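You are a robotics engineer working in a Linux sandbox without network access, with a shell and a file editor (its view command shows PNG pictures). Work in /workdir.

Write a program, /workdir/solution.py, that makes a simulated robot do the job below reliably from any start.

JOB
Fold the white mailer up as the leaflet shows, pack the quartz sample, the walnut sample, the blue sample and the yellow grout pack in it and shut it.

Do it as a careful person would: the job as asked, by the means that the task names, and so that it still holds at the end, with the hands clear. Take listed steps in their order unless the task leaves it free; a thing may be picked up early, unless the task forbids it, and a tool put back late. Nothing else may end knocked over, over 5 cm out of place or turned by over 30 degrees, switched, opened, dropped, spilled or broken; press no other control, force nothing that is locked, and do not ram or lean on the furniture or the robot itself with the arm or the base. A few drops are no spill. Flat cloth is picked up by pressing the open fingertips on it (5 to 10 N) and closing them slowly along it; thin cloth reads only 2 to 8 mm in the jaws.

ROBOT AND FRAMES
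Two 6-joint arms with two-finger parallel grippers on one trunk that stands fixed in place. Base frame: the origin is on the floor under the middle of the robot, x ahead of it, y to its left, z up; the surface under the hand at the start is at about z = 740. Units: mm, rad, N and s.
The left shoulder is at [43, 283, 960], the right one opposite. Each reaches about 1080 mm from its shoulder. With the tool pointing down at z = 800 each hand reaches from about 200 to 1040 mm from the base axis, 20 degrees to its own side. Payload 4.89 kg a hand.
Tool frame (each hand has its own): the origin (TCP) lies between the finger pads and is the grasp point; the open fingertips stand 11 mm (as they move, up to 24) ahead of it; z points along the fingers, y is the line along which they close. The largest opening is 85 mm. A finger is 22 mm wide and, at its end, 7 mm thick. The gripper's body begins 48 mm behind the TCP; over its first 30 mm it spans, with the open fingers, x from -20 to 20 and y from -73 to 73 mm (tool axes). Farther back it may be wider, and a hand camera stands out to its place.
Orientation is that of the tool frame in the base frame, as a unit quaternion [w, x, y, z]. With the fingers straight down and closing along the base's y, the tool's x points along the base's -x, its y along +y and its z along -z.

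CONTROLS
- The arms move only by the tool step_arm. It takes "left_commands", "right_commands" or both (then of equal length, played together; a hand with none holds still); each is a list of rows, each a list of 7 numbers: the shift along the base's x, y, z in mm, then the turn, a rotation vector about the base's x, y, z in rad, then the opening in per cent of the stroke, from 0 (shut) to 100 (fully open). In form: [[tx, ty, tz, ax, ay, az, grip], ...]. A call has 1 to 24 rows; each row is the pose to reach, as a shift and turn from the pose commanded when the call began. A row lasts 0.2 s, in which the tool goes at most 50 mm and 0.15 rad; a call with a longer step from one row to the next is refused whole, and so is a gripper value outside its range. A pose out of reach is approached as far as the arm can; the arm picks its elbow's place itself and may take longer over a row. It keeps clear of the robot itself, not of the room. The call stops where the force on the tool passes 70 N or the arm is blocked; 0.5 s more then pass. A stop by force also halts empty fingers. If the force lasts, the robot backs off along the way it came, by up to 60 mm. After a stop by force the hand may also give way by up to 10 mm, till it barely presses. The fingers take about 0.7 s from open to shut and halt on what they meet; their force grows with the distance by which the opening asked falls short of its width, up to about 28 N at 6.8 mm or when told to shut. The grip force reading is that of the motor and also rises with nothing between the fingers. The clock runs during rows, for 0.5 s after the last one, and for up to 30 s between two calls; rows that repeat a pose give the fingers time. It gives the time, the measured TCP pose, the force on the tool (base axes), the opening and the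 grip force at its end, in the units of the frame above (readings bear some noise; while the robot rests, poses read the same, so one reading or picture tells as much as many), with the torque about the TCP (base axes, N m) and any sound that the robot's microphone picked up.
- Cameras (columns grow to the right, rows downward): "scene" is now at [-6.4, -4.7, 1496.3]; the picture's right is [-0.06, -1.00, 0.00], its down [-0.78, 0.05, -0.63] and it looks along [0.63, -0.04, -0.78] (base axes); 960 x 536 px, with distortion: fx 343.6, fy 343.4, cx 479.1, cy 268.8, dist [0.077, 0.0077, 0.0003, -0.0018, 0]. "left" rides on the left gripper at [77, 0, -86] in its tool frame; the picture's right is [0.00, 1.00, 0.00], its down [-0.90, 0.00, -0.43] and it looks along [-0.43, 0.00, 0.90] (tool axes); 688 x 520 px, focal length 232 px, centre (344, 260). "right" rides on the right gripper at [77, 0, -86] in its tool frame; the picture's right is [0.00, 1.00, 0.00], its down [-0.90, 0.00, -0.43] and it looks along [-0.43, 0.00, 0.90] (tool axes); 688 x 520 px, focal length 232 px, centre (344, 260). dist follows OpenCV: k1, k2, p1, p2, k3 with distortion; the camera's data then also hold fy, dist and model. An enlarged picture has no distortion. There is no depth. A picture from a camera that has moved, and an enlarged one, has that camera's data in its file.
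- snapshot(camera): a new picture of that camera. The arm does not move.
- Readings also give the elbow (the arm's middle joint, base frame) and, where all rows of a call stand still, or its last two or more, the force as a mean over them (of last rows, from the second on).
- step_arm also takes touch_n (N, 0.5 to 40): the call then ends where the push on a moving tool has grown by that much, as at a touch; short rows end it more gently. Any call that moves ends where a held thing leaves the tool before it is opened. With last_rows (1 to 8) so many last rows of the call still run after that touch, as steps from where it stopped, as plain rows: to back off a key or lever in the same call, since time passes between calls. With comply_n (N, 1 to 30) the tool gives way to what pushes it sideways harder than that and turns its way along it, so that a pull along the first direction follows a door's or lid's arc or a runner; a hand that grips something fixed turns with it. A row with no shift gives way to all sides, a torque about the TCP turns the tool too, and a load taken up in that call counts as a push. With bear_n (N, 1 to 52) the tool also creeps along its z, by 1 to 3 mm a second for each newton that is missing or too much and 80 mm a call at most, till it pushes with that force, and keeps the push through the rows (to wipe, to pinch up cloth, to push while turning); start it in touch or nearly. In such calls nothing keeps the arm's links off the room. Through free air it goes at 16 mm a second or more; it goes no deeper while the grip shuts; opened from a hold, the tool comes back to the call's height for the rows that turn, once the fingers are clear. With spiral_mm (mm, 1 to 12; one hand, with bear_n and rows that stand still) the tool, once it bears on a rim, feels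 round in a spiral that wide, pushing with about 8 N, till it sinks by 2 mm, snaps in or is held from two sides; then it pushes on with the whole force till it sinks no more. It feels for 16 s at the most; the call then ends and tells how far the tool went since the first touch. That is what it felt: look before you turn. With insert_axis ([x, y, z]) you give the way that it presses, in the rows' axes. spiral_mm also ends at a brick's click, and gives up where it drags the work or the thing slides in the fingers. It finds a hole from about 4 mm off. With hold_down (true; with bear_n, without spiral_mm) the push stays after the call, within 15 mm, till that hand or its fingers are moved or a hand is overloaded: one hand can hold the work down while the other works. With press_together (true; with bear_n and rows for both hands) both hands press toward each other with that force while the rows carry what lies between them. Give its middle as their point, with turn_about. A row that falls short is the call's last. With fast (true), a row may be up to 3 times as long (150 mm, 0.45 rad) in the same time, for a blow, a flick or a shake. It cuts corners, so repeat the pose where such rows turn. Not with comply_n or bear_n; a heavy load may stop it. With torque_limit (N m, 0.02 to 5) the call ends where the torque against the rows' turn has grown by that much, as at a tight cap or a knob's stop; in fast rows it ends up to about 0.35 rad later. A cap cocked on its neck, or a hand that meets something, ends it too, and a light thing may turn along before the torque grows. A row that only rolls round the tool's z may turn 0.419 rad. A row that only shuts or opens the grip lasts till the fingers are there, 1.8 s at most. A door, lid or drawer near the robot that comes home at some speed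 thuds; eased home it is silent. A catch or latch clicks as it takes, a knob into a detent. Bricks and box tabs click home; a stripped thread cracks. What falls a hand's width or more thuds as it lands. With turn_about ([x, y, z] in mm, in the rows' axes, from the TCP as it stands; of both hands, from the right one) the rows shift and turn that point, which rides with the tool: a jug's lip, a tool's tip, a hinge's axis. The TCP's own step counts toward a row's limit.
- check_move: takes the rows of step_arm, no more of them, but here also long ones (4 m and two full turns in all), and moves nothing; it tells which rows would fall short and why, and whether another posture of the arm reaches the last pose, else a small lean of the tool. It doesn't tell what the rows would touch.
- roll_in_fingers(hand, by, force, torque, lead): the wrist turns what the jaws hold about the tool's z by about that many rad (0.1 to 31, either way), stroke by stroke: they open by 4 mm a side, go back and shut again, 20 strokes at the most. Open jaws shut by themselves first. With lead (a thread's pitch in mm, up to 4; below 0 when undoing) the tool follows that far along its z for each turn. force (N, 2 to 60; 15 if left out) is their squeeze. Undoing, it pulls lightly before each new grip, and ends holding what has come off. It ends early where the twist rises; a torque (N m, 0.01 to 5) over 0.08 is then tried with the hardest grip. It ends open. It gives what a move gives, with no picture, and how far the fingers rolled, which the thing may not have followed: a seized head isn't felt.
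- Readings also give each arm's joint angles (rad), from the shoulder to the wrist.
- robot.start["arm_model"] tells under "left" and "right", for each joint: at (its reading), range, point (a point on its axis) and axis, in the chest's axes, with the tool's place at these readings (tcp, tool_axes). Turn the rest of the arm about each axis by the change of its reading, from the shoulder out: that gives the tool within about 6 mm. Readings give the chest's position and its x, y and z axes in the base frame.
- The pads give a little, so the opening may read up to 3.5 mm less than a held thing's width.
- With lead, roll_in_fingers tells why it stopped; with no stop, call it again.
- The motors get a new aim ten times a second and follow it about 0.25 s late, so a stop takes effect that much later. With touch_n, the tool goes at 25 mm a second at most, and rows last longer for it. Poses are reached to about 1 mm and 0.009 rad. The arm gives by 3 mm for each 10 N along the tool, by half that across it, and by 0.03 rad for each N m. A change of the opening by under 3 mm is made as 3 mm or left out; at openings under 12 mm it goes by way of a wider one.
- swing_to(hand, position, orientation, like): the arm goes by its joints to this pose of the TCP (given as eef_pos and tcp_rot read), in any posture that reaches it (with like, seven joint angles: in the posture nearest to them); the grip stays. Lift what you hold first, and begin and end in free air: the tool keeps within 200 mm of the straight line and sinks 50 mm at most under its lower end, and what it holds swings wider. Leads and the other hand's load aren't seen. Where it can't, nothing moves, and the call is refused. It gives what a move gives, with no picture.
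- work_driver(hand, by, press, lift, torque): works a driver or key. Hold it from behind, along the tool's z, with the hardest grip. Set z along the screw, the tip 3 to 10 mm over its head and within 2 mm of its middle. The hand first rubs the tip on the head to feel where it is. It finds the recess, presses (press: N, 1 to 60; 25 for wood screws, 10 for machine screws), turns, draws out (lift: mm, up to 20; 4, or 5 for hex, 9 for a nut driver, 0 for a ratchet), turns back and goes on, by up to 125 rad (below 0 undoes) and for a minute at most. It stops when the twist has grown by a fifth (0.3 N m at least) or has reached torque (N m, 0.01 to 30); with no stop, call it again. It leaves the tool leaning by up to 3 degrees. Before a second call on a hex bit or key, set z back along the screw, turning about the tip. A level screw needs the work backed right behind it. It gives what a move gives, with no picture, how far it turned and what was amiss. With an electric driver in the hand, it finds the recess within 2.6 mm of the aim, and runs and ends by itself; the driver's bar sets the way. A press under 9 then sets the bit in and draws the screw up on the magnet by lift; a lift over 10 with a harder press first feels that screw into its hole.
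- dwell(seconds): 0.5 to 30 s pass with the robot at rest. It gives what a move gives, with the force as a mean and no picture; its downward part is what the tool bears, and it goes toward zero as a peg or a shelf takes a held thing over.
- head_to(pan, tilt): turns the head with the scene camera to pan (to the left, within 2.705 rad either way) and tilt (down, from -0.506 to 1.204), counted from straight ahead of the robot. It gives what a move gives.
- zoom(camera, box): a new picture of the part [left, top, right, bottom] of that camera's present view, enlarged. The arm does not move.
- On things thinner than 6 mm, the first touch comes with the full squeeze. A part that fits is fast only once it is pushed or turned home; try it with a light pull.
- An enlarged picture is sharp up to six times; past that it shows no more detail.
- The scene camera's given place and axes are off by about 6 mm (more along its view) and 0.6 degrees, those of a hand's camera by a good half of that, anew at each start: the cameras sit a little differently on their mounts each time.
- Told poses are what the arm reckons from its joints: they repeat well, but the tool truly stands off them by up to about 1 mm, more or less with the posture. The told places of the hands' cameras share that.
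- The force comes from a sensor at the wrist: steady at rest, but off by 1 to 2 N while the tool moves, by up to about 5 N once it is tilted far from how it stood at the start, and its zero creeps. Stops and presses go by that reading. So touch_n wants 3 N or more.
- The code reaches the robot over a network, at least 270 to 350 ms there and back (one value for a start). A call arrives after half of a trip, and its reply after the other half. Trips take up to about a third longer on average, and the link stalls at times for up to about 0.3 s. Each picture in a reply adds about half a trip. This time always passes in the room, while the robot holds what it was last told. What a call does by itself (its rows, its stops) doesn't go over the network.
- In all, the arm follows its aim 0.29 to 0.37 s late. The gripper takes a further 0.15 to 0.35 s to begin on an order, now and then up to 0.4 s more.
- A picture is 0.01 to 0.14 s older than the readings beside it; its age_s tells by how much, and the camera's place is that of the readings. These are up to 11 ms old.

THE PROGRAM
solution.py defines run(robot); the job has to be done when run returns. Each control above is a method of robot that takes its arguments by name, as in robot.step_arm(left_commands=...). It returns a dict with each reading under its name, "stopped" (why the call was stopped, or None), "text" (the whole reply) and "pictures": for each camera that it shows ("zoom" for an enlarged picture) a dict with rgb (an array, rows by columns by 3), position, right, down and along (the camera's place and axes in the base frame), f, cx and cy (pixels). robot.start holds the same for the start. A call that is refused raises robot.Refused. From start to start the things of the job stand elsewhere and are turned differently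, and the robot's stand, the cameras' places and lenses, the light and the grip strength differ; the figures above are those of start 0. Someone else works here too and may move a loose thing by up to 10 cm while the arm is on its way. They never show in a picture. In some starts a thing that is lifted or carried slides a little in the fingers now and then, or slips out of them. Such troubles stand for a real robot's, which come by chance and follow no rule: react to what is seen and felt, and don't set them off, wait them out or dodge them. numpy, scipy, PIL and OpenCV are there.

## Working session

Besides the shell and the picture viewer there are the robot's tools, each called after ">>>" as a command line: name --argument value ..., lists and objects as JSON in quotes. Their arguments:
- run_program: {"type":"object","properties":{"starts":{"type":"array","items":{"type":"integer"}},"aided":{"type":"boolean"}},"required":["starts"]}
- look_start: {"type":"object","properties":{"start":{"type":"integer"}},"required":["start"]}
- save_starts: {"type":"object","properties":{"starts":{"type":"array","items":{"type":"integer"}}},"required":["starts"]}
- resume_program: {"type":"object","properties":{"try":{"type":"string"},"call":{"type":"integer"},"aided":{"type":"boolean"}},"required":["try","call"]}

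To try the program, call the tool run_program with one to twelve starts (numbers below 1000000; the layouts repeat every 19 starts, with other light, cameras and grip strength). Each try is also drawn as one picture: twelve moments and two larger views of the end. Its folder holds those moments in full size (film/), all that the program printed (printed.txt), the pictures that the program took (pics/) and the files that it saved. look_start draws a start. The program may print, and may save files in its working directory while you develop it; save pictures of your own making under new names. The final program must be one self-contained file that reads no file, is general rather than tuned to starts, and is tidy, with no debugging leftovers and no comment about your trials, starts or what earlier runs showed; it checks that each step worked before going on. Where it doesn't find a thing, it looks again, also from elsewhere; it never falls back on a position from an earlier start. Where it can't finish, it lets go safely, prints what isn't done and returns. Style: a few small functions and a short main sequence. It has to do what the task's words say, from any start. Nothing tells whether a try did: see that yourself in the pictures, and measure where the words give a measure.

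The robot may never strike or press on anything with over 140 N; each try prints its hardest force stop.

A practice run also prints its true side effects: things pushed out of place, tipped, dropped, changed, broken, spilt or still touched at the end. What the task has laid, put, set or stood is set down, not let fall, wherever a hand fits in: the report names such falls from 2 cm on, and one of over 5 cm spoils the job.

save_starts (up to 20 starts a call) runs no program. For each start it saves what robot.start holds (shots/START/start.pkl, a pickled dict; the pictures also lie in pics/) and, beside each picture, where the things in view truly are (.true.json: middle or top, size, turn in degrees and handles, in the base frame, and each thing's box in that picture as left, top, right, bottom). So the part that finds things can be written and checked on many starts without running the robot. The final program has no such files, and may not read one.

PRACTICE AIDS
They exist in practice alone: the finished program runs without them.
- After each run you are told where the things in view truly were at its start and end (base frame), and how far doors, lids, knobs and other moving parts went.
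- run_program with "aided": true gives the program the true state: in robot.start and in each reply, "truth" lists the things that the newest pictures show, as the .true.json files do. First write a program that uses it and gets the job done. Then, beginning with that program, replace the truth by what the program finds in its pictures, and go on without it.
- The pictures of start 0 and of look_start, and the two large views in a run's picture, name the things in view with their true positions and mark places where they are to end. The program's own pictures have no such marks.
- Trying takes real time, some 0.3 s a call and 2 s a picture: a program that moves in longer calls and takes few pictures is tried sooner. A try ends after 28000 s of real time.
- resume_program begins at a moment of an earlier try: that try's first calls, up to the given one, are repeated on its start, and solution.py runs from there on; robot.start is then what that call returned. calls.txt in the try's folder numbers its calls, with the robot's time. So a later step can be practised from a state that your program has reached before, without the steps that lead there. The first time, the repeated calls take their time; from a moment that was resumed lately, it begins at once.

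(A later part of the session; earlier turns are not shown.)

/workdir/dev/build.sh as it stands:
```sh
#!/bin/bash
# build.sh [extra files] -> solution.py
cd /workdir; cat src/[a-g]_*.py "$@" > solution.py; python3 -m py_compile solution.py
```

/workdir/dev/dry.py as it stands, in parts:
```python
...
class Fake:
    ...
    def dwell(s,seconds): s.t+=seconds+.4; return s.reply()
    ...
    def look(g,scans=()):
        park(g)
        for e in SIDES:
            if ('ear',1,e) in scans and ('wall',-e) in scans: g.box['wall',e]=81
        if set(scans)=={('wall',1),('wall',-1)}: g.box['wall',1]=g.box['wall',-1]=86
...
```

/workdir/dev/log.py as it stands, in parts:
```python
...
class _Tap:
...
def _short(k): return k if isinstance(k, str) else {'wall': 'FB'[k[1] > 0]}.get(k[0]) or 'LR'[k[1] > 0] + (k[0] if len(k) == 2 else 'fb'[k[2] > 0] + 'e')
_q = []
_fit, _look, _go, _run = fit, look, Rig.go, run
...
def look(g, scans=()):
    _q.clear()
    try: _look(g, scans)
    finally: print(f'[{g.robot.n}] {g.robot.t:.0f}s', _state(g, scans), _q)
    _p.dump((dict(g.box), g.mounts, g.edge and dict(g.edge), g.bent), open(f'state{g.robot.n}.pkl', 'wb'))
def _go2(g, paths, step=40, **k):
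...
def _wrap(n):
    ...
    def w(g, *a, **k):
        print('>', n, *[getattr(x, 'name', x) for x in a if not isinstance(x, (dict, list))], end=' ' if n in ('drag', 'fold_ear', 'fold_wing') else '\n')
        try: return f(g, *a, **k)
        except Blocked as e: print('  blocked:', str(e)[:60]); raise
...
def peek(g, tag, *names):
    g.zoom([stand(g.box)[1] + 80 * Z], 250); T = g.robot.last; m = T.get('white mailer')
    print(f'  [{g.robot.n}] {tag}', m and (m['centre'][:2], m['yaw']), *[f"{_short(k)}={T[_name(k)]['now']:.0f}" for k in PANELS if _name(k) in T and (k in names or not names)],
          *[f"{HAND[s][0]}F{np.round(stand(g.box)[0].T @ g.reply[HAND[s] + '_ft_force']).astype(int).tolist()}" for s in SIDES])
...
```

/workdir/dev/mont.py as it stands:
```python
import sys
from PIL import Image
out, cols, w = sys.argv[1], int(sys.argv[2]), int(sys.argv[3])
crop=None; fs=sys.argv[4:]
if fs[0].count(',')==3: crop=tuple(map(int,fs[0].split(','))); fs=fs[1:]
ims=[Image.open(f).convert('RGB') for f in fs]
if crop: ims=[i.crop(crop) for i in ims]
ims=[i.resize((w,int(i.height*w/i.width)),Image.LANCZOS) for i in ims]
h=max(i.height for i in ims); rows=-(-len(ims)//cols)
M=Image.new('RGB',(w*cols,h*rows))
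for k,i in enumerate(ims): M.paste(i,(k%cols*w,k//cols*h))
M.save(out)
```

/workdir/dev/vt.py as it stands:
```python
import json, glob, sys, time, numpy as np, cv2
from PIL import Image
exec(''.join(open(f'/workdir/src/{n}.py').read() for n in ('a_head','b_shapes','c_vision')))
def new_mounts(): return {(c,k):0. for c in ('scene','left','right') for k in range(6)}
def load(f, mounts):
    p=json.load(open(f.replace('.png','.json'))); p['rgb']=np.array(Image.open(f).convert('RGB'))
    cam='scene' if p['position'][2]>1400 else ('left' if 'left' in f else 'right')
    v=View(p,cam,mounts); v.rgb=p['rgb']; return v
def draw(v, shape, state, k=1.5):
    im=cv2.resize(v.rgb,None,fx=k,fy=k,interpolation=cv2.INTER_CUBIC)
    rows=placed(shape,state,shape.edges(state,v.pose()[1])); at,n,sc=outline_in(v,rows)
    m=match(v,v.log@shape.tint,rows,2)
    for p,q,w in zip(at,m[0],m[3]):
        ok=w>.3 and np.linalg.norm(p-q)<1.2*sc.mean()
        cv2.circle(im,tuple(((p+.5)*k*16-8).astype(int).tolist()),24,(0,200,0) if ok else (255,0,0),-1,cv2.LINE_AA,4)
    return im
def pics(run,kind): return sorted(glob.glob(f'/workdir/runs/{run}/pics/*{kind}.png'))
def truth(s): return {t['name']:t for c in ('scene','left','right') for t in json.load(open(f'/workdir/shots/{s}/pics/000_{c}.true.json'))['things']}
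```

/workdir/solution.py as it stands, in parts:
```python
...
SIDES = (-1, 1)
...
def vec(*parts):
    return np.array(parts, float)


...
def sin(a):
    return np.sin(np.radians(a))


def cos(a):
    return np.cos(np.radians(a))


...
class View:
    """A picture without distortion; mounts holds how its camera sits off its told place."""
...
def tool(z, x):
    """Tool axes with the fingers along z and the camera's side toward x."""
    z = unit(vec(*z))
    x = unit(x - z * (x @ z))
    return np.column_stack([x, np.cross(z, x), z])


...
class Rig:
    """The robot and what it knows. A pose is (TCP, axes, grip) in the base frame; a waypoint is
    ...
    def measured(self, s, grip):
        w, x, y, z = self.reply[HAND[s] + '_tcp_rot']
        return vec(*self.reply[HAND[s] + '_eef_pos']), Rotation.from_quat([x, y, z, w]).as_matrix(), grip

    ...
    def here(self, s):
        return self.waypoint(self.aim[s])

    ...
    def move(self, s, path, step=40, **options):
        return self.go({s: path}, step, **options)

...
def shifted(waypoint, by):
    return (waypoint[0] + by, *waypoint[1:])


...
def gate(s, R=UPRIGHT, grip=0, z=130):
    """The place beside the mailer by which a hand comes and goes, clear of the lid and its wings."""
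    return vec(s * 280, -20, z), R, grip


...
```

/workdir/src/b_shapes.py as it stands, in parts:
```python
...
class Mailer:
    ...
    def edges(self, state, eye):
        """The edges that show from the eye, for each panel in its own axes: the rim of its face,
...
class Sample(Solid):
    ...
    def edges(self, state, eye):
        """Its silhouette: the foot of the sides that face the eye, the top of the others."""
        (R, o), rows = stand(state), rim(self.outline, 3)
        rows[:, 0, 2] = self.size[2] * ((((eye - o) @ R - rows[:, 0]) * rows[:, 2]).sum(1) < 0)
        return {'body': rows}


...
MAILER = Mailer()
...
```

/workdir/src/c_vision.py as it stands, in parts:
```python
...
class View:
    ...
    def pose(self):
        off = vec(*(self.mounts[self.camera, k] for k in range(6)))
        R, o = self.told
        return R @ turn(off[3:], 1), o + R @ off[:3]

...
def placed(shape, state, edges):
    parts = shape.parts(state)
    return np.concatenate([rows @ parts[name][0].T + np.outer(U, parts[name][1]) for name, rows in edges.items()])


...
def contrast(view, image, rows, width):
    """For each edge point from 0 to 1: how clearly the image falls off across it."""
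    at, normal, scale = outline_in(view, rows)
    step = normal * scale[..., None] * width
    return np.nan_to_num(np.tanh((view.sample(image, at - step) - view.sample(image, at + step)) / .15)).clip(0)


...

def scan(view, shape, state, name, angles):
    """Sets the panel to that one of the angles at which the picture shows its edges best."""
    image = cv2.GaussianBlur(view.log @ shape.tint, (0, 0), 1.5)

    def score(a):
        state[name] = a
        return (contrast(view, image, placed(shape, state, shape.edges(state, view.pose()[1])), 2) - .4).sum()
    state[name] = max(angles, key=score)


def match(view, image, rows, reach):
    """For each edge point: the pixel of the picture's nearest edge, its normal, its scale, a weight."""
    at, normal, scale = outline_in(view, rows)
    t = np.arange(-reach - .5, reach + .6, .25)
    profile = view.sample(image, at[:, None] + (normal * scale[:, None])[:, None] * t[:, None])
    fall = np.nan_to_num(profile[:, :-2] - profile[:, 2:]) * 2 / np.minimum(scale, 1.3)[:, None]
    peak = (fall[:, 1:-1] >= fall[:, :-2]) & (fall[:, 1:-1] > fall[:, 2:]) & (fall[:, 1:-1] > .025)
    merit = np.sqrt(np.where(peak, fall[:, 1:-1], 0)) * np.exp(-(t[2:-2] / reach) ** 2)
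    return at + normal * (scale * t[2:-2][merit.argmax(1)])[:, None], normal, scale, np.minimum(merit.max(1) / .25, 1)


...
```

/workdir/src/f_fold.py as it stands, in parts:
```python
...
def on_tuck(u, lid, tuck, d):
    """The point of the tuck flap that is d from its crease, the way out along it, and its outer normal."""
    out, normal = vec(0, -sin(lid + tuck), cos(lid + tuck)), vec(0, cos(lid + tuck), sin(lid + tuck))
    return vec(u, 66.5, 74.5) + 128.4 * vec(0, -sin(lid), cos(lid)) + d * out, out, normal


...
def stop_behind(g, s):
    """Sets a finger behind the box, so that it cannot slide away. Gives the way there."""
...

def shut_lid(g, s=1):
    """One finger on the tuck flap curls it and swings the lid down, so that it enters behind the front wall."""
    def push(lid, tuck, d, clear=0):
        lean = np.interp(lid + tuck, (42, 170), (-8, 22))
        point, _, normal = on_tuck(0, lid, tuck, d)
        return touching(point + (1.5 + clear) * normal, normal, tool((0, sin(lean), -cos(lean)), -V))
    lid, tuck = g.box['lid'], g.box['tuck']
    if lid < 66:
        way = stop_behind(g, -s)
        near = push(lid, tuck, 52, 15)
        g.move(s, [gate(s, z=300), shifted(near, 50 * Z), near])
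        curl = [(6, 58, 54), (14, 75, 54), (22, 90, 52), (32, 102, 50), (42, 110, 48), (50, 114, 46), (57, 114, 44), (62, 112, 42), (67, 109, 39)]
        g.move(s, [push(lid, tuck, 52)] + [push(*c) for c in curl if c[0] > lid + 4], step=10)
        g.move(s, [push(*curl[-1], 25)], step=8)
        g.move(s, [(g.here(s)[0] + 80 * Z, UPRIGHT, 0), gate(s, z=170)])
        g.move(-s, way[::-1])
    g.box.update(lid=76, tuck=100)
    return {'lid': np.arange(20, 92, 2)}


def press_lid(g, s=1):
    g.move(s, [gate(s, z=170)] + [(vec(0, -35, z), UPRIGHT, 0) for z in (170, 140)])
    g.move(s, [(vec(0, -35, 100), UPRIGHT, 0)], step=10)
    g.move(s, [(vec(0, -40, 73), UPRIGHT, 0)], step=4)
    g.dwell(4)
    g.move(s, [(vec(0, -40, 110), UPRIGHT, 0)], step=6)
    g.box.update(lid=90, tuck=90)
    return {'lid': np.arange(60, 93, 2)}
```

View /tmp/a.png

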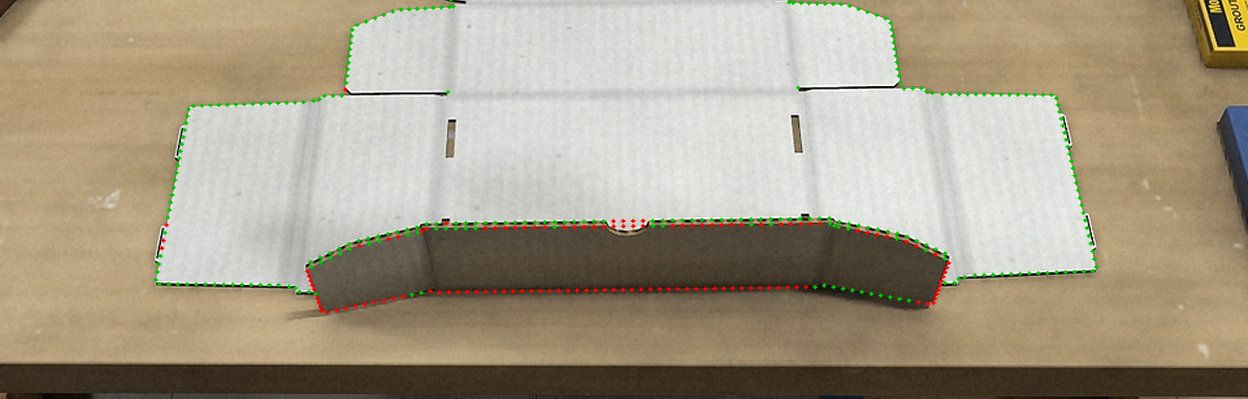

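```bash
cd /workdir; python3 - <<'E'
p='src/c_vision.py'; s=open(p).read()
old=s[s.index("def scan("):s.index("def match(")]
new='''def scan(view, shape, state, name, angles):
    """Sets the panel to that one of the angles at which the picture shows its edges best.
    A face in the shade may be darker than what lies behind it."""
    images = [view.log @ tint for tint in (shape.tint, (0, .5, 0), (0, -.5, 0))]

    def score(a):
        state[name] = a
        rows = placed(shape, state, shape.edges(state, view.pose()[1]))
        return (np.max([contrast(view, image, rows, 1.8) for image in images], 0) - .35).sum()
    state[name] = max(angles, key=score)


'''
open(p,'w').write(s.replace(old,new))
E
cat > dev/t7.py <<'E'
import pickle; exec(open('/workdir/dev/vt.py').read())
box,mounts,edge,bent=pickle.load(open('runs/036_start18/state53.pkl','rb'))
v=load('runs/036_start18/pics/072_zoom.png',mounts); box=defaultdict(float,box); box.update({('wall',-1):86,('ear',-1,-1):-12,('ear',1,-1):-12})
images = [v.log @ tint for tint in (MAILER.tint, (0, .5, 0), (0, -.5, 0))]
for a in range(0,110,3):
    box['wall',-1]=a; rows=placed(MAILER,box,MAILER.edges(box,v.pose()[1])); c=np.max([contrast(v,i,rows,1.8) for i in images],0); print(a,round((c-.35).sum()),end=' | ')
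E
python3 dev/t7.py
cat > dev/near.py <<'E'


_scan = scan
def scan(view, shape, state, name, angles):
    want = state[name]; _scan(view, shape, state, name, angles); got = state[name]
    if abs(got - want) > 14:
        near = [a for a in angles if abs(a - want) <= 14] or [want]
        _scan(view, shape, state, name, near); print(f'   scan {_short(name)} {got:.0f} -> {state[name]:.0f}')
E
python3 - <<'E'
p='/workdir/dev/log.py'; s=open(p).read()
s=s.replace("""    _q.clear()
    try: _look(g, scans)""","""    _q.clear(); before = dict(g.box)
    try: _look(g, scans)""").replace("g.edge and dict(g.edge), g.bent), open(","g.edge and dict(g.edge), g.bent, before, scans), open(")
s=s.replace("*[getattr(x, 'name', x) for x in a if not isinstance(x, (dict, list))]","*[getattr(x, 'name', None) or round(x) for x in a if not isinstance(x, (dict, list))]")
open(p,'w').write(s)
E
dev/build.sh dev/log.py dev/near.py
```

```text
0 166 | 3 167 | 6 172 | 9 174 | 12 179 | 15 181 | 18 181 | 21 183 | 24 218 | 27 215 | 30 184 | 33 180 | 36 174 | 39 175 | 42 179 | 45 182 | 48 184 | 51 188 | 54 233 | 57 248 | 60 274 | 63 217 | 66 192 | 69 195 | 72 193 | 75 193 | 78 194 | 81 211 | 84 293 | 87 302 | 90 217 | 93 182 | 96 177 | 99 174 | 102 170 | 105 170 | 108 166 | 
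```

>>> run_program --starts '[18,2,4]' --aided true

```text
start 18: the program ran to its end; ended at 950 s after 310 calls; force stops 0; side effects: none; picture: runs/037_start18/film.png
truly, at the start (base frame, mm): white mailer middle [591.0, 89.0, 741.0], turned -84.0 degrees; quartz sample middle [485.0, 438.0, 750.0], turned -131.0 degrees; white mailer inside top [595.0, 90.0, 743.0], turned -84.0 degrees; walnut sample middle [628.0, 419.0, 749.0], turned -26.0 degrees; blue sample middle [503.0, -355.0, 749.0], turned -10.0 degrees; yellow grout pack middle [637.0, -313.0, 749.0], turned -66.0 degrees; white mailer right inner wall middle [615.0, -133.0, 741.0], turned to 0.0 degrees (shut 90.0, open 0.0); white mailer right wall top middle [611.0, -94.0, 741.0], turned to 0.0 degrees (shut 90.0, open 0.0); white mailer left inner wall middle [567.0, 312.0, 741.0], turned to 0.0 degrees (shut 90.0, open 0.0); white mailer left back ear middle [678.0, 235.0, 741.0], turned to 0.0 degrees (shut 90.0, open 0.0); white mailer left wall top middle [571.0, 273.0, 741.0], turned to 0.0 degrees (shut 90.0, open 0.0); white mailer right outer wall middle [606.0, -55.0, 741.0], turned to -0.0 degrees (shut 90.0, open 0.0); white mailer left lid wing middle [782.0, 235.0, 741.0], turned to 0.0 degrees (shut 90.0, open 0.0); white mailer left outer wall middle [575.0, 234.0, 741.0], turned to -0.0 degrees (shut 90.0, open 0.0); white mailer right back ear middle [707.0, -34.0, 741.0], turned to 0.0 degrees (shut 90.0, open 0.0); white mailer right front ear middle [504.0, -56.0, 741.0], turned to -0.0 degrees (shut 90.0, open 0.0)
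truly, at the end (base frame, mm): white mailer middle [641.0, 219.0, 741.0], turned -83.0 degrees; quartz sample middle [636.0, 250.0, 753.0], turned -170.0 degrees; white mailer inside top [645.0, 220.0, 743.0], turned -83.0 degrees; walnut sample middle [635.0, 249.0, 772.0], turned 9.0 degrees; blue sample middle [639.0, 186.0, 752.0], turned 7.0 degrees; yellow grout pack middle [642.0, 189.0, 770.0], turned 7.0 degrees; white mailer left lid wing middle [626.0, 315.0, 835.0], turned to 91.1 degrees (shut 90.0, open 0.0); white mailer left wall top middle [628.0, 324.0, 815.0], turned to 88.0 degrees (shut 90.0, open 0.0); white mailer tuck flap middle [576.0, 211.0, 885.0], turned to 61.5 degrees (shut 90.0, open 0.0); white mailer left outer wall middle [627.0, 327.0, 778.0], turned to 89.6 degrees (shut 90.0, open 0.0); white mailer left inner wall middle [628.0, 320.0, 779.0], turned to 91.4 degrees (shut 90.0, open 0.0); white mailer lid middle [656.0, 221.0, 856.0], turned to 49.6 degrees (shut 90.0, open 0.0); white mailer front wall middle [575.0, 211.0, 778.0], turned to 89.6 degrees (shut 90.0, open 0.0); white mailer back wall middle [707.0, 228.0, 778.0], turned to 90.8 degrees (shut 90.0, open 0.0); white mailer right lid wing middle [651.0, 124.0, 835.0], turned to 91.7 degrees (shut 90.0, open 0.0)
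truly, parts that move: white mailer right inner wall turns from 90 (shut) to 0 (open) degrees: 0 at the start, 0 to 108.4 on the way, 88.8 at the end; white mailer right wall top turns from 90 (shut) to 0 (open) degrees: 0 at the start, 0 to 99.5 on the way, 90.6 at the end; white mailer left inner wall turns from 90 (shut) to 0 (open) degrees: 0 at the start, 0 to 109.4 on the way, 91.4 at the end; white mailer left back ear turns from 90 (shut) to 0 (open) degrees: 0 at the start, -26.2 to 143.9 on the way, 89.6 at the end; white mailer left wall top turns from 90 (shut) to 0 (open) degrees: 0 at the start, -0.3 to 95.9 on the way, 88 at the end; white mailer right outer wall turns from 90 (shut) to 0 (open) degrees: -0 at the start, -0 to 90.3 on the way, 89.6 at the end; white mailer left lid wing turns from 90 (shut) to 0 (open) degrees: 0 at the start, 0 to 157 on the way, 91.1 at the end; white mailer left outer wall turns from 90 (shut) to 0 (open) degrees: -0 at the start, -0.1 to 90.3 on the way, 89.6 at the end
> pick blue sample
> pick yellow grout pack
> pick walnut sample
> drag 498 0 [53] 116s (501.7,-0.8,-89.4) err(-0,0) [0.98]
> fold_front
[63] 158s (503.9,-1.0,-88.8) err(-0,-0) F=85 Lfe=-11 Rfe=-13 [0.79]
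> drag 400 22 [69] 177s (401.9,-0.3,-89.6) err(-0,1) [0.78]
> raise_lid
[90] 252s (402.1,-0.6,-89.3) err(0,0) B=71 Lbe=-4 Rbe=0 [0.71]
> fold_back
[100] 294s (400.0,-0.7,-89.9) err(1,0) B=85 Lbe=-10 Rbe=-10 [0.78]
> fold_ear 1 1    scan Rbe 103 -> 97
[111] 334s (399.5,-0.7,-89.9) err(0,0) F=84 B=81 Rbe=98 [0.64]
> fold_ear 1 -1 [121] 372s (408.3,0.3,-84.8) err(0,0) F=79 B=81 Rfe=97 [0.67]
> fold_ear -1 1 [132] 412s (408.3,0.4,-84.8) err(0,0) F=79 B=81 Lbe=97 [0.61]
> fold_ear -1 -1 [143] 451s (413.5,0.2,-87.5) err(1,0) F=81 B=81 Lfe=91 [0.64]
> stand_walls
[156] 497s (412.8,0.4,-87.5) err(-0,0) F=86 B=86 [0.62]
> fold_side -1
  [170] heard click, click
[178] 568s (414.5,0.7,-88.0) err(2,-0) F=87 B=89 Louter=89 [0.66]
> fold_side 1
  [190] heard click, click
[198] 633s (415.2,1.0,-88.0) err(2,-0) F=88 B=89 Router=91 [0.66]
> slide_box 560
[204] 655s (563.2,2.1,-86.4) err(2,0) [0.76]
> pick quartz sample
[216] 683s (563.3,2.0,-86.5) err(2,-0) [0.75]
> pick walnut sample
[228] 711s (563.4,2.0,-86.5) err(2,-0) [0.77]
> pick blue sample
[239] 736s (563.4,2.4,-86.5) err(2,-1) [0.75]
> pick yellow grout pack
[250] 763s (563.2,2.4,-86.5) err(2,-1) [0.73]
> fold_wing -1 [260] 800s (562.5,1.9,-86.2) err(2,-0) Lwing=98/92 [0.67]
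> fold_wing 1 [270] 837s (561.9,2.0,-86.4) err(2,0) Rwing=105/93 [0.6]
> bend_tuck
[278] 864s (580.0,3.2,-86.5) err(2,-1) tuck=41 Lwing=98/92 Rwing=104/93 [0.6]
> shut_lid
   scan lid 30 -> 78
[287] 894s (583.6,3.6,-86.1) err(1,-0) lid=78 Lwing=98/92 Rwing=104/93 [0.54]
> press_lid
   scan lid 62 -> 78
[300] 922s (612.5,115.4,-84.7) err(1,1) lid=77/35 tuck=90/62 Lwing=98/91 [0.19, 0.2, 0.56]
> press_lid
   scan lid 60 -> 88
[310] 949s (641.8,218.4,-82.6) err(1,-1) lid=88/50 tuck=90/62 Lwing=98/91 Rwing=104/92 [0.06, 0.7]
real 2311

start 2: the program ran to its end; ended at 861 s after 282 calls; force stops 0; side effects: none; picture: runs/037_start2/film.png
truly, at the start (base frame, mm): white mailer middle [712.0, -46.0, 741.0], turned -75.0 degrees; quartz sample middle [653.0, 291.0, 750.0], turned -127.0 degrees; white mailer inside top [716.0, -45.0, 743.0], turned -75.0 degrees; walnut sample middle [785.0, 290.0, 749.0], turned 9.0 degrees; blue sample middle [680.0, -470.0, 749.0], turned -23.0 degrees; yellow grout pack middle [800.0, -415.0, 749.0], turned -90.0 degrees; white mailer left inner wall middle [653.0, 170.0, 741.0], turned to 0.0 degrees (shut 90.0, open 0.0); white mailer left wall top middle [663.0, 132.0, 741.0], turned to 0.0 degrees (shut 90.0, open 0.0); white mailer left front ear middle [578.0, 57.0, 741.0], turned to -0.0 degrees (shut 90.0, open 0.0); white mailer left outer wall middle [674.0, 94.0, 741.0], turned to -0.0 degrees (shut 90.0, open 0.0); white mailer left back ear middle [774.0, 111.0, 741.0], turned to 0.0 degrees (shut 90.0, open 0.0); white mailer right front ear middle [650.0, -203.0, 741.0], turned to -0.0 degrees (shut 90.0, open 0.0); white mailer right inner wall middle [772.0, -262.0, 741.0], turned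 to 0.0 degrees (shut 90.0, open 0.0); white mailer front wall middle [613.0, -73.0, 741.0], turned to 0.0 degrees (shut 90.0, open 0.0); white mailer right wall top middle [762.0, -224.0, 741.0], turned to 0.0 degrees (shut 90.0, open 0.0); white mailer right outer wall middle [751.0, -186.0, 741.0], turned to -0.0 degrees (shut 90.0, open 0.0)
truly, at the end (base frame, mm): white mailer middle [632.0, 4.0, 741.0], turned -86.0 degrees; quartz sample middle [617.0, 36.0, 753.0], turned -176.0 degrees; white mailer inside top [636.0, 4.0, 743.0], turned -86.0 degrees; walnut sample middle [634.0, 38.0, 772.0], turned 4.0 degrees; blue sample middle [638.0, -30.0, 752.0], turned 4.0 degrees; yellow grout pack middle [638.0, -29.0, 770.0], turned 4.0 degrees; white mailer left lid wing middle [641.0, 100.0, 864.0], turned to 92.7 degrees (shut 90.0, open 0.0)
truly, parts that move: white mailer left inner wall turns from 90 (shut) to 0 (open) degrees: 0 at the start, 0 to 109 on the way, 94.7 at the end; white mailer left wall top turns from 90 (shut) to 0 (open) degrees: 0 at the start, -0.2 to 96.3 on the way, 84.7 at the end; white mailer left front ear turns from 90 (shut) to 0 (open) degrees: -0 at the start, -26.5 to 162.5 on the way, 89.6 at the end; white mailer left outer wall turns from 90 (shut) to 0 (open) degrees: -0 at the start, -0 to 90.2 on the way, 89.7 at the end; white mailer left back ear turns from 90 (shut) to 0 (open) degrees: 0 at the start, -23.6 to 144.2 on the way, 89.6 at the end; white mailer right front ear turns from 90 (shut) to 0 (open) degrees: -0 at the start, -26.5 to 169.7 on the way, 89.6 at the end; white mailer right inner wall turns from 90 (shut) to 0 (open) degrees: 0 at the start, 0 to 108 on the way, 92.4 at the end; white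 mailer front wall turns from 90 (shut) to 0 (open) degrees: 0 at the start, 0 to 146.2 on the way, 89.5 at the end
> pick walnut sample
> pick quartz sample
> drag 648 0 [42] 90s (650.5,-1.6,-89.1) err(-0,0) [0.98]
> fold_front
[52] 133s (653.8,-2.0,-88.2) err(-0,0) F=84 Lfe=-11 Rfe=-11 [0.76]
> drag 550 22 [58] 153s (552.8,-0.5,-89.6) err(1,1) [0.83]
> raise_lid
[79] 226s (552.9,-0.8,-89.4) err(1,0) B=71 Lbe=-7 Rbe=1 [0.77]
> fold_back
[89] 268s (550.8,-0.4,-90.0) err(1,1) B=84 Lbe=-9 Rbe=-9 [0.74]
> fold_ear 1 1    scan Rbe 100 -> 97
[100] 307s (550.1,-0.6,-89.9) err(1,0) F=84 B=80 Rbe=97 [0.75]
> fold_ear 1 -1 [110] 343s (562.2,1.2,-82.8) err(1,0) F=78 B=80 Rfe=99 [0.73]
> fold_ear -1 1 [121] 380s (562.2,1.4,-82.7) err(0,0) F=78 B=80 Lbe=85 [0.7]
> fold_ear -1 -1 [131] 418s (571.4,1.0,-87.6) err(0,-0) F=78 B=80 Lfe=96 [0.72]
> stand_walls
[144] 464s (571.3,1.2,-87.6) err(0,0) F=85 B=85 [0.69]
> fold_side -1
  [156] heard click, click
[164] 525s (572.0,0.3,-87.9) err(-0,0) F=88 B=89 Louter=90 [0.62]
> fold_side 1
  [176] heard click, click
[184] 587s (574.7,-0.4,-87.4) err(1,-0) F=89 B=90 Router=91 [0.69]
> slide_box 620
[190] 606s (620.5,1.0,-86.6) err(4,-1) [0.66]
> pick quartz sample
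[201] 632s (620.7,1.0,-86.6) err(4,-1) [0.65]
> pick walnut sample
[213] 660s (620.8,1.0,-86.7) err(4,-1) [0.63]
> pick blue sample
[225] 688s (620.6,1.7,-86.6) err(4,-1) [0.67]
> pick yellow grout pack
[237] 720s (620.5,1.5,-86.6) err(4,-1) [0.69]
> fold_wing -1 [247] 757s (618.8,1.6,-86.4) err(3,-0) Lwing=93/93 [0.66]
> fold_wing 1 [257] 794s (617.7,1.3,-86.6) err(3,-1) Rwing=101 [0.6]
> bend_tuck
[265] 820s (630.8,3.9,-86.4) err(3,1) tuck=44 [0.58]
> shut_lid
   scan lid 26 -> 62
   scan lid 48 -> 62
[282] 860s (630.8,3.9,-86.4) err(-1,-0) lid=76 [0.45, 0.23, 0.46]
Not done: the mailer is not to be seen.
real 2059

start 4: the program ran to its end; ended at 910 s after 304 calls; force stops 0; side effects: none; picture: runs/037_start4/film.png
truly, at the start (base frame, mm): white mailer middle [627.0, 111.0, 741.0], turned -127.0 degrees; quartz sample middle [522.0, 516.0, 750.0], turned 145.0 degrees; white mailer inside top [630.0, 109.0, 743.0], turned -127.0 degrees; walnut sample middle [676.0, 426.0, 749.0], turned -48.0 degrees; blue sample middle [531.0, -290.0, 749.0], turned 33.0 degrees; yellow grout pack middle [678.0, -247.0, 749.0], turned -138.0 degrees; white mailer left front ear middle [626.0, 280.0, 741.0], turned to -0.0 degrees (shut 90.0, open 0.0); white mailer right inner wall middle [494.0, -69.0, 741.0], turned to 0.0 degrees (shut 90.0, open 0.0); white mailer right wall top middle [517.0, -37.0, 741.0], turned to 0.0 degrees (shut 90.0, open 0.0); white mailer right back ear middle [628.0, -58.0, 741.0], turned to 0.0 degrees (shut 90.0, open 0.0); white mailer right outer wall middle [541.0, -5.0, 741.0], turned to -0.0 degrees (shut 90.0, open 0.0); white mailer left inner wall middle [760.0, 291.0, 741.0], turned to 0.0 degrees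 (shut 90.0, open 0.0); white mailer left wall top middle [737.0, 260.0, 741.0], turned to 0.0 degrees (shut 90.0, open 0.0); white mailer right lid wing middle [718.0, -111.0, 741.0], turned to 0.0 degrees (shut 90.0, open 0.0); white mailer left outer wall middle [713.0, 227.0, 741.0], turned to -0.0 degrees (shut 90.0, open 0.0); white mailer front wall middle [544.0, 172.0, 741.0], turned to 0.0 degrees (shut 90.0, open 0.0)
truly, at the end (base frame, mm): white mailer middle [586.0, 3.0, 741.0], turned -90.0 degrees; quartz sample middle [587.0, 37.0, 753.0], turned -180.0 degrees; white mailer inside top [590.0, 3.0, 743.0], turned -90.0 degrees; walnut sample middle [592.0, 38.0, 772.0], turned 0.0 degrees; blue sample middle [588.0, -30.0, 752.0], turned 0.0 degrees; yellow grout pack middle [591.0, -31.0, 770.0], turned -180.0 degrees; white mailer left lid wing middle [597.0, 99.0, 860.0], turned to 92.3 degrees (shut 90.0, open 0.0); white mailer right lid wing middle [597.0, -93.0, 860.0], turned to 91.2 degrees (shut 90.0, open 0.0)
truly, parts that move: white mailer left front ear turns from 90 (shut) to 0 (open) degrees: -0 at the start, -27.9 to 160.1 on the way, 89.6 at the end; white mailer right inner wall turns from 90 (shut) to 0 (open) degrees: 0 at the start, 0 to 108.5 on the way, 92.7 at the end; white mailer right wall top turns from 90 (shut) to 0 (open) degrees: 0 at the start, 0 to 99.5 on the way, 86.7 at the end; white mailer right back ear turns from 90 (shut) to 0 (open) degrees: 0 at the start, -25.4 to 143.3 on the way, 89.6 at the end; white mailer right outer wall turns from 90 (shut) to 0 (open) degrees: -0 at the start, -0 to 90.3 on the way, 89.6 at the end; white mailer left inner wall turns from 90 (shut) to 0 (open) degrees: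 0 at the start, 0 to 109.1 on the way, 92.6 at the end; white mailer left wall top turns from 90 (shut) to 0 (open) degrees: 0 at the start, -0.3 to 98.1 on the way, 86.8 at the end; white mailer right lid wing turns from 90 (shut) to 0 (open) degrees: 0 at the start, 0 to 156.4 on the way, 91.2 at the end
> pick walnut sample
> pick blue sample
> pick yellow grout pack
> drag 547 0 [53] 116s (546.5,2.3,-91.1) err(-1,-1) [0.97]
> fold_front
[63] 158s (548.1,2.1,-90.5) err(0,-1) F=85 Lfe=-12/-12 Rfe=-13 [0.76]
> drag 449 22 [69] 177s (450.7,0.7,-90.5) err(1,-0) [0.72]
> raise_lid
[90] 248s (451.1,0.9,-90.1) err(1,-0) B=71 Lbe=-0 Rbe=3 [0.68]
> fold_back
[101] 294s (448.5,0.5,-90.7) err(1,-0) B=85 Lbe=-10/-10 Rbe=-12/-10 [0.64]
> fold_ear 1 1    scan Rbe 100 -> 85
[112] 334s (448.9,0.4,-90.7) err(1,-1) F=84 B=81 Rbe=84 [0.7]
> fold_ear 1 -1 [122] 372s (456.1,1.7,-86.5) err(0,-0) F=80 B=81 Rfe=94 [0.68]
> fold_ear -1 1 [133] 410s (456.1,1.7,-86.5) err(0,-0) F=80 B=82 Lbe=84 [0.68]
> fold_ear -1 -1 [143] 449s (463.6,1.1,-91.0) err(1,0) F=80 B=81 Lfe=94 [0.69]
> stand_walls
[156] 494s (463.5,1.1,-91.0) err(0,-1) F=86 B=86 [0.64]
> fold_side -1
  [160] STOP in row 2 (right hand): the held thing left the tool; the commanded pose is now the measured one
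  [169] heard click, click
[177] 560s (465.2,0.4,-92.0) err(0,-1) F=88 B=89 Louter=89 [0.57]
> fold_side 1
  [189] heard click, click
[200] 627s (466.9,0.4,-92.7) err(2,-3) F=87 B=90 Router=92 [0.49, 0.53]
> slide_box 560
[206] 650s (563.0,2.4,-91.8) err(3,-3) [0.65]
> pick quartz sample
[218] 678s (563.2,2.4,-91.8) err(3,-3) [0.67]
> pick walnut sample
[230] 704s (563.1,2.3,-91.8) err(3,-3) [0.63]
> pick blue sample
[241] 731s (563.0,2.5,-91.8) err(3,-2) [0.65]
> pick yellow grout pack
[253] 757s (563.1,2.3,-91.7) err(3,-3) [0.66]
> fold_wing -1 [263] 794s (562.0,3.3,-91.3) err(3,-1) Lwing=104/92 [0.54]
> fold_wing 1 [273] 831s (563.5,3.2,-90.9) err(3,-1) Lwing=106/92 Rwing=98/91 [0.53]
> bend_tuck
   scan tuck 4 -> 46
[287] 865s (583.6,6.2,-89.5) err(4,2) tuck=42 Lwing=105/92 Rwing=97/91 [0.48, 0.49, 0.54]
> shut_lid
   scan lid 28 -> 62
[304] 909s (583.6,6.2,-89.5) err(-2,3) lid=76 Lwing=105/92 Rwing=97/91 [0.45, 0.41, 0.41]
Not done: the mailer is not to be seen.
real 2320
```

```bash
cd /workdir
for s in 18 2 4; do ls runs/037_start$s/pics | grep zoom.png | tail -9 | tr '\n' ' '; echo; done
```

```text
310_zoom.png 321_zoom.png 330_zoom.png 339_zoom.png 347_zoom.png 350_zoom.png 353_zoom.png 360_zoom.png 363_zoom.png 
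271_zoom.png 272_zoom.png 283_zoom.png 294_zoom.png 305_zoom.png 314_zoom.png 324_zoom.png 327_zoom.png 330_zoom.png 
301_zoom.png 312_zoom.png 322_zoom.png 331_zoom.png 334_zoom.png 337_zoom.png 346_zoom.png 349_zoom.png 352_zoom.png 
```

```bash
cd /workdir; R=runs/037_start; python3 dev/mont.py /tmp/a.png 3 520 ${R}18/pics/{330,339,347}_zoom.png ${R}2/pics/{305,314,324}_zoom.png ${R}4/pics/{322,337,346}_zoom.png
```

```text
(no output)
```

View /tmp/a.png

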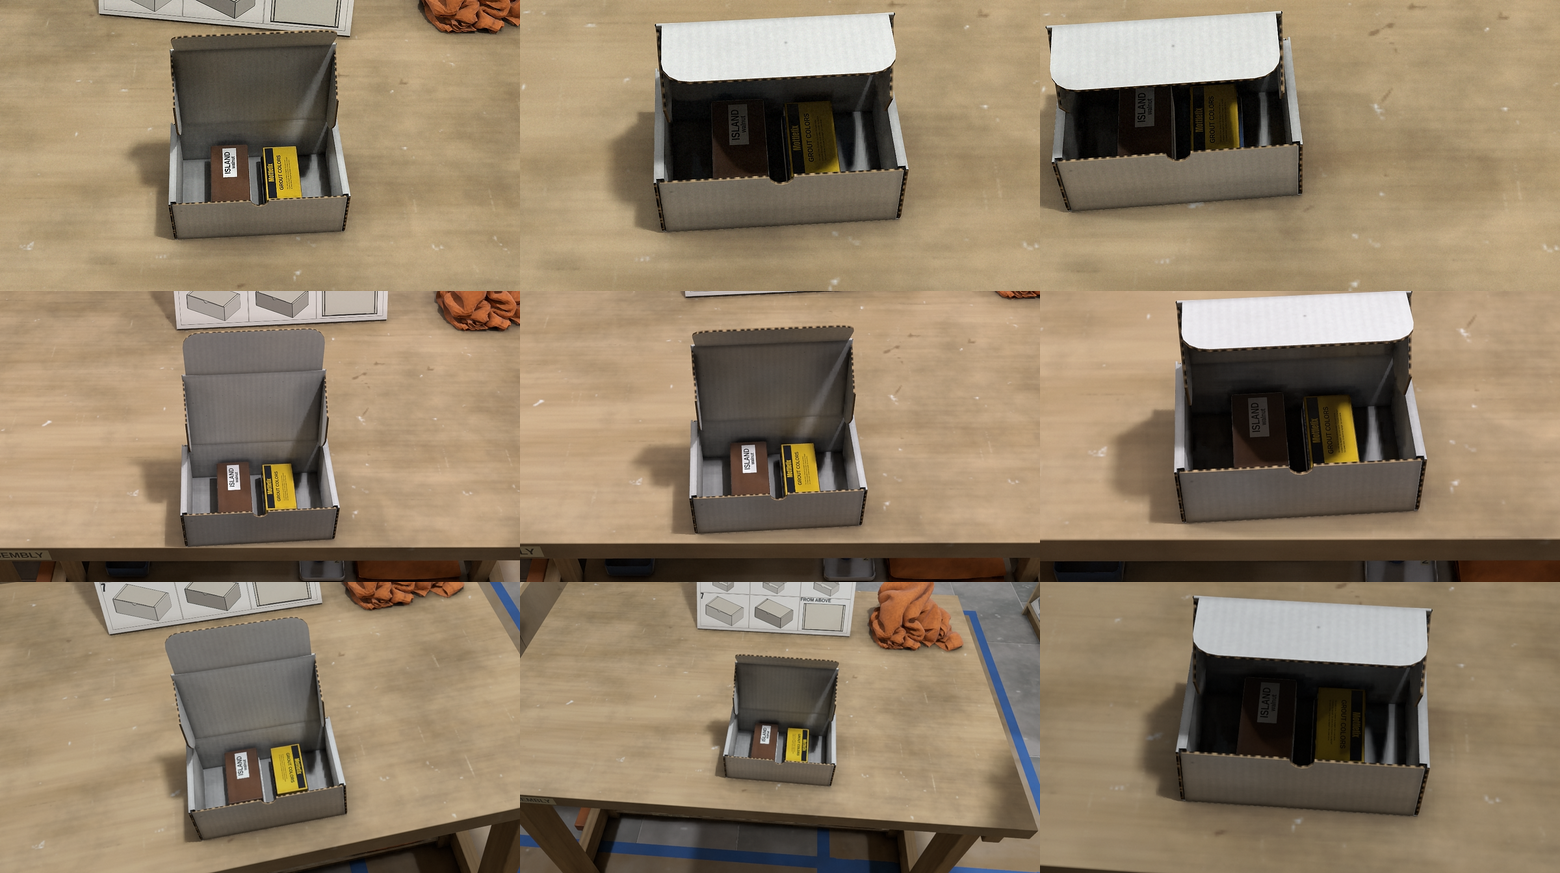

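```bash
cd /workdir; python3 - <<'E'
p='src/f_fold.py'; s=open(p).read()
old=s[s.index("def shut_lid("):s.index("def press_lid(")]
new='''def over_corner(s, lid, tuck, d, clear=0):
    """Open fingers astride the tuck's crease: one on the tuck flap, d from it, one closing in on the lid."""
    lean = np.interp(lid + tuck, (90, 176), (-8, 24))
    across = vec(0, cos(lean), sin(lean))
    (point, _, normal), (crease, _, top) = on_tuck(0, lid, tuck, d), on_tuck(0, lid, 0, 0)
    point = point + (1.5 + clear + 7 * max(0, normal @ across)) * normal
    width = min((1.5 + (crease - point) @ top) / (across @ top) + 1.5 * max(0, 45 - lid) + 2 * clear, 80)
    return point + width / 2 * across, tool((0, sin(lean), -cos(lean)), s * U), width / .85


def on_lid(s, lid, d, lean):
    """Open fingers of which the back one lies on the lid, d from the tuck's crease."""
    point, _, top = on_tuck(0, lid, 0, -d)
    return point + 1.5 * top - 34 * vec(0, cos(lean), sin(lean)), tool((0, sin(lean), -cos(lean)), s * U), 80


def shut_lid(g, s=1):
    """Curls the tuck flap and swings the lid down with it, so that it enters behind the front wall."""
    lid, tuck = g.box['lid'], g.box['tuck']
    way = stop_behind(g, -s)
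    near = over_corner(s, lid, tuck, 52, 15)
    g.move(s, [gate(s, *near[1:], z=300), (vec(*near[0][:2], 300), *near[1:]), near])
    curl = [(max(a, lid), t, d) for a, t, d in ((6, 58, 53), (14, 75, 53), (22, 90, 52), (32, 103, 50), (42, 112, 48), (50, 113, 46)) if t > tuck]
    g.move(s, [over_corner(s, *c) for c in [(lid, tuck, 52)] + curl + [(58, 113, 44), (66, 110, 41)]], step=8)
    g.move(s, [on_lid(s, *c) for c in ((68, 42, 16), (75, 40, 10), (84, 36, 4), (91, 30, 0))], step=5)
    g.dwell(4)
    g.move(s, [shifted(g.here(s), z * Z) for z in (20, 110)], step=10)
    g.move(-s, way[::-1])
    g.box.update(lid=90, tuck=90)
    return {'lid': np.arange(20, 92, 2)}


'''
open(p,'w').write(s.replace(old,new))
E
cat > dev/resume.py <<'E'
# resume.py body.py run:call ... -> solution.py that restores the state of that call (chosen by robot time)
import sys, pickle, base64, re, subprocess
S={}
for a in sys.argv[2:]:
    r,c=a.split(':'); t=[float(l.split()[1]) for l in open(f'/workdir/runs/{r}/calls.txt') if l.split()[0]==c][0]
    box,mounts,edge,bent=pickle.load(open(f'/workdir/runs/{r}/state{c}.pkl','rb'))[:4]
    f=lambda d:{k:round(float(v),3) for k,v in d.items()}
    S[t]=(int(c),f(box),f(mounts),f(edge),f(bent))
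open('/tmp/res_tail.py','w').write(f'''
STATES={S!r}
def run(robot):
    t0 = _t.time(); g = Rig(_Tap(robot)); n, box, mounts, edge, g.bent = STATES[min(STATES, key=lambda t: abs(t - robot.start['t']))]
    g.robot.n = n; g.box.update(box); g.mounts.update(mounts); g.edge = defaultdict(float, edge); g.aim = {{s: g.measured(s, 0) for s in SIDES}}
    g.scene = View(g.robot.snapshot(camera='scene')['pictures']['scene'], 'scene', g.mounts)
    try: body(g)
    except (Failed, Blocked) as why: print('Not done', why)
    print('real', round(_t.time() - t0))
''')
subprocess.run(['/workdir/dev/build.sh','dev/log.py',sys.argv[1],'/tmp/res_tail.py'])
E
cat > dev/b1.py <<'E'

def body(g, s=1):
    lid, tuck = g.box['lid'], g.box['tuck']
    way = stop_behind(g, -s)
    near = over_corner(s, lid, tuck, 52, 15)
    g.move(s, [gate(s, *near[1:], z=300), (vec(*near[0][:2], 300), *near[1:]), near])
    P = lambda c: peek(g, str(c), 'lid', 'tuck', ('wall', 1), ('wall', -1))
    for c in [(lid, tuck, 52), (6, 58, 53), (14, 75, 53), (22, 90, 52), (32, 103, 50), (42, 112, 48), (50, 113, 46), (58, 113, 44), (66, 110, 41)]:
        g.move(s, [over_corner(s, *c)], step=8); P(c)
    for c in ((68, 42, 16), (75, 40, 10), (84, 36, 4), (91, 30, 0)):
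        g.move(s, [on_lid(s, *c)], step=5); P(c)
    g.dwell(4)
    g.move(s, [shifted(g.here(s), z * Z) for z in (20, 110)], step=10)
    g.move(-s, way[::-1])
    g.box.update(lid=90, tuck=90)
    look(g, {'lid': np.arange(20, 92, 2)})
E
python3 dev/dry.py 2 18; python3 dev/resume.py dev/b1.py 037_start18:278 037_start2:265 037_start4:287; sed -n 278p runs/037_start18/calls.txt
```

```text
start 2 edge 540 time 764 calls 213
start 18 edge 390 time 762 calls 213
278 864.7 s zoom
```

>>> resume_program --try "037_start2" --call 265 --aided true

```text
start 2: the program ran to its end; ended at 883 s after 38 calls; force stops 0; side effects: none; picture: runs/038_start2/film.png
truly, at the start (base frame, mm): white mailer middle [712.0, -46.0, 741.0], turned -75.0 degrees; quartz sample middle [653.0, 291.0, 750.0], turned -127.0 degrees; white mailer inside top [716.0, -45.0, 743.0], turned -75.0 degrees; walnut sample middle [785.0, 290.0, 749.0], turned 9.0 degrees; blue sample middle [680.0, -470.0, 749.0], turned -23.0 degrees; yellow grout pack middle [800.0, -415.0, 749.0], turned -90.0 degrees; white mailer left inner wall middle [653.0, 170.0, 741.0], turned to 0.0 degrees (shut 90.0, open 0.0); white mailer left wall top middle [663.0, 132.0, 741.0], turned to 0.0 degrees (shut 90.0, open 0.0); white mailer left front ear middle [578.0, 57.0, 741.0], turned to -0.0 degrees (shut 90.0, open 0.0); white mailer left outer wall middle [674.0, 94.0, 741.0], turned to -0.0 degrees (shut 90.0, open 0.0); white mailer left back ear middle [774.0, 111.0, 741.0], turned to 0.0 degrees (shut 90.0, open 0.0); white mailer right front ear middle [650.0, -203.0, 741.0], turned to -0.0 degrees (shut 90.0, open 0.0); white mailer right inner wall middle [772.0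, -262.0, 741.0], turned to 0.0 degrees (shut 90.0, open 0.0); white mailer front wall middle [613.0, -73.0, 741.0], turned to 0.0 degrees (shut 90.0, open 0.0); white mailer right wall top middle [762.0, -224.0, 741.0], turned to 0.0 degrees (shut 90.0, open 0.0); white mailer right outer wall middle [751.0, -186.0, 741.0], turned to -0.0 degrees (shut 90.0, open 0.0)
truly, at the end (base frame, mm): white mailer middle [625.0, 3.0, 741.0], turned -87.0 degrees; quartz sample middle [611.0, 35.0, 753.0], turned -176.0 degrees; white mailer inside top [629.0, 3.0, 743.0], turned -87.0 degrees; walnut sample middle [628.0, 37.0, 772.0], turned 3.0 degrees; yellow grout pack middle [631.0, -30.0, 770.0], turned 3.0 degrees
truly, parts that move: white mailer left inner wall turns from 90 (shut) to 0 (open) degrees: 0 at the start, 0 to 109 on the way, 94.7 at the end; white mailer left wall top turns from 90 (shut) to 0 (open) degrees: 0 at the start, -0.2 to 96.3 on the way, 84.7 at the end; white mailer left front ear turns from 90 (shut) to 0 (open) degrees: -0 at the start, -26.5 to 162.5 on the way, 89.6 at the end; white mailer left outer wall turns from 90 (shut) to 0 (open) degrees: -0 at the start, -0 to 90.2 on the way, 89.7 at the end; white mailer left back ear turns from 90 (shut) to 0 (open) degrees: 0 at the start, -23.6 to 144.2 on the way, 89.6 at the end; white mailer right front ear turns from 90 (shut) to 0 (open) degrees: -0 at the start, -26.5 to 169.7 on the way, 89.6 at the end; white mailer right inner wall turns from 90 (shut) to 0 (open) degrees: 0 at the start, 0 to 108 on the way, 92.4 at the end; white mailer front wall turns from 90 (shut) to 0 (open) degrees: 0 at the start, 0 to 146.2 on the way, 89.3 at the end
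  [270] (0.0, 43.701, 52) ([628.0, 3.0], -87.0) B=90 lid=2 tuck=36 lF[-1, 0, 0] rF[-1, 0, 0]
  [272] (6, 58, 53) ([628.0, 3.0], -87.0) B=91 lid=9 tuck=45 lF[-1, 0, 0] rF[-1, 1, 2]
  [274] (14, 75, 53) ([628.0, 3.0], -87.0) B=91 lid=16 tuck=66 lF[-1, 0, 0] rF[0, 0, 4]
  [276] (22, 90, 52) ([628.0, 3.0], -87.0) B=91 lid=24 tuck=86 lF[-1, 0, 0] rF[1, -1, 4]
  [278] (32, 103, 50) ([628.0, 3.0], -87.0) B=91 lid=32 tuck=103 lF[-1, 0, 0] rF[0, -2, 4]
  [280] (42, 112, 48) ([628.0, 3.0], -87.0) F=90 B=91 lid=35 tuck=115 lF[-1, 0, 0] rF[0, -1, 2]
  [282] (50, 113, 46) ([628.0, 3.0], -87.0) F=90 B=91 lid=45 tuck=116 lF[-1, 1, 0] rF[-1, -3, 5]
  [284] (58, 113, 44) ([628.0, 3.0], -87.0) F=90 B=91 lid=54 tuck=117 lF[-1, 0, 0] rF[-2, -3, 5]
  [286] (66, 110, 41) ([628.0, 3.0], -87.0) F=90 B=91 lid=61 tuck=113 lF[-1, 0, 0] rF[0, -3, 5]
  [288] (68, 42, 16) ([625.0, 3.0], -87.0) F=89 B=91 lid=63 tuck=104 lF[-1, 0, 0] rF[-1, 1, 2]
  [290] (75, 40, 10) ([625.0, 3.0], -87.0) F=89 B=91 lid=70 tuck=103 lF[-1, 1, 0] rF[-1, 1, 4]
  [292] (84, 36, 4) ([625.0, 3.0], -87.0) F=89 B=91 lid=81 tuck=97 lF[-1, 1, 0] rF[-1, 0, 2]
  [294] (91, 30, 0) ([625.0, 3.0], -87.0) F=89 B=91 lid=90 tuck=90 lF[-1, 1, 0] rF[-1, -1, 2]
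[303] 882s (629.2,1.3,-87.2) err(4,-2) lid=48 [0.48, 0.53]
real 175
```

```bash
cd /workdir; ls runs/038_start2/pics | grep zoom.png | tail -4; python3 dev/mont.py /tmp/a.png 2 700 $(ls runs/038_start2/pics/*zoom.png | tail -2)
```

```text
342_zoom.png
344_zoom.png
351_zoom.png
354_zoom.png
```

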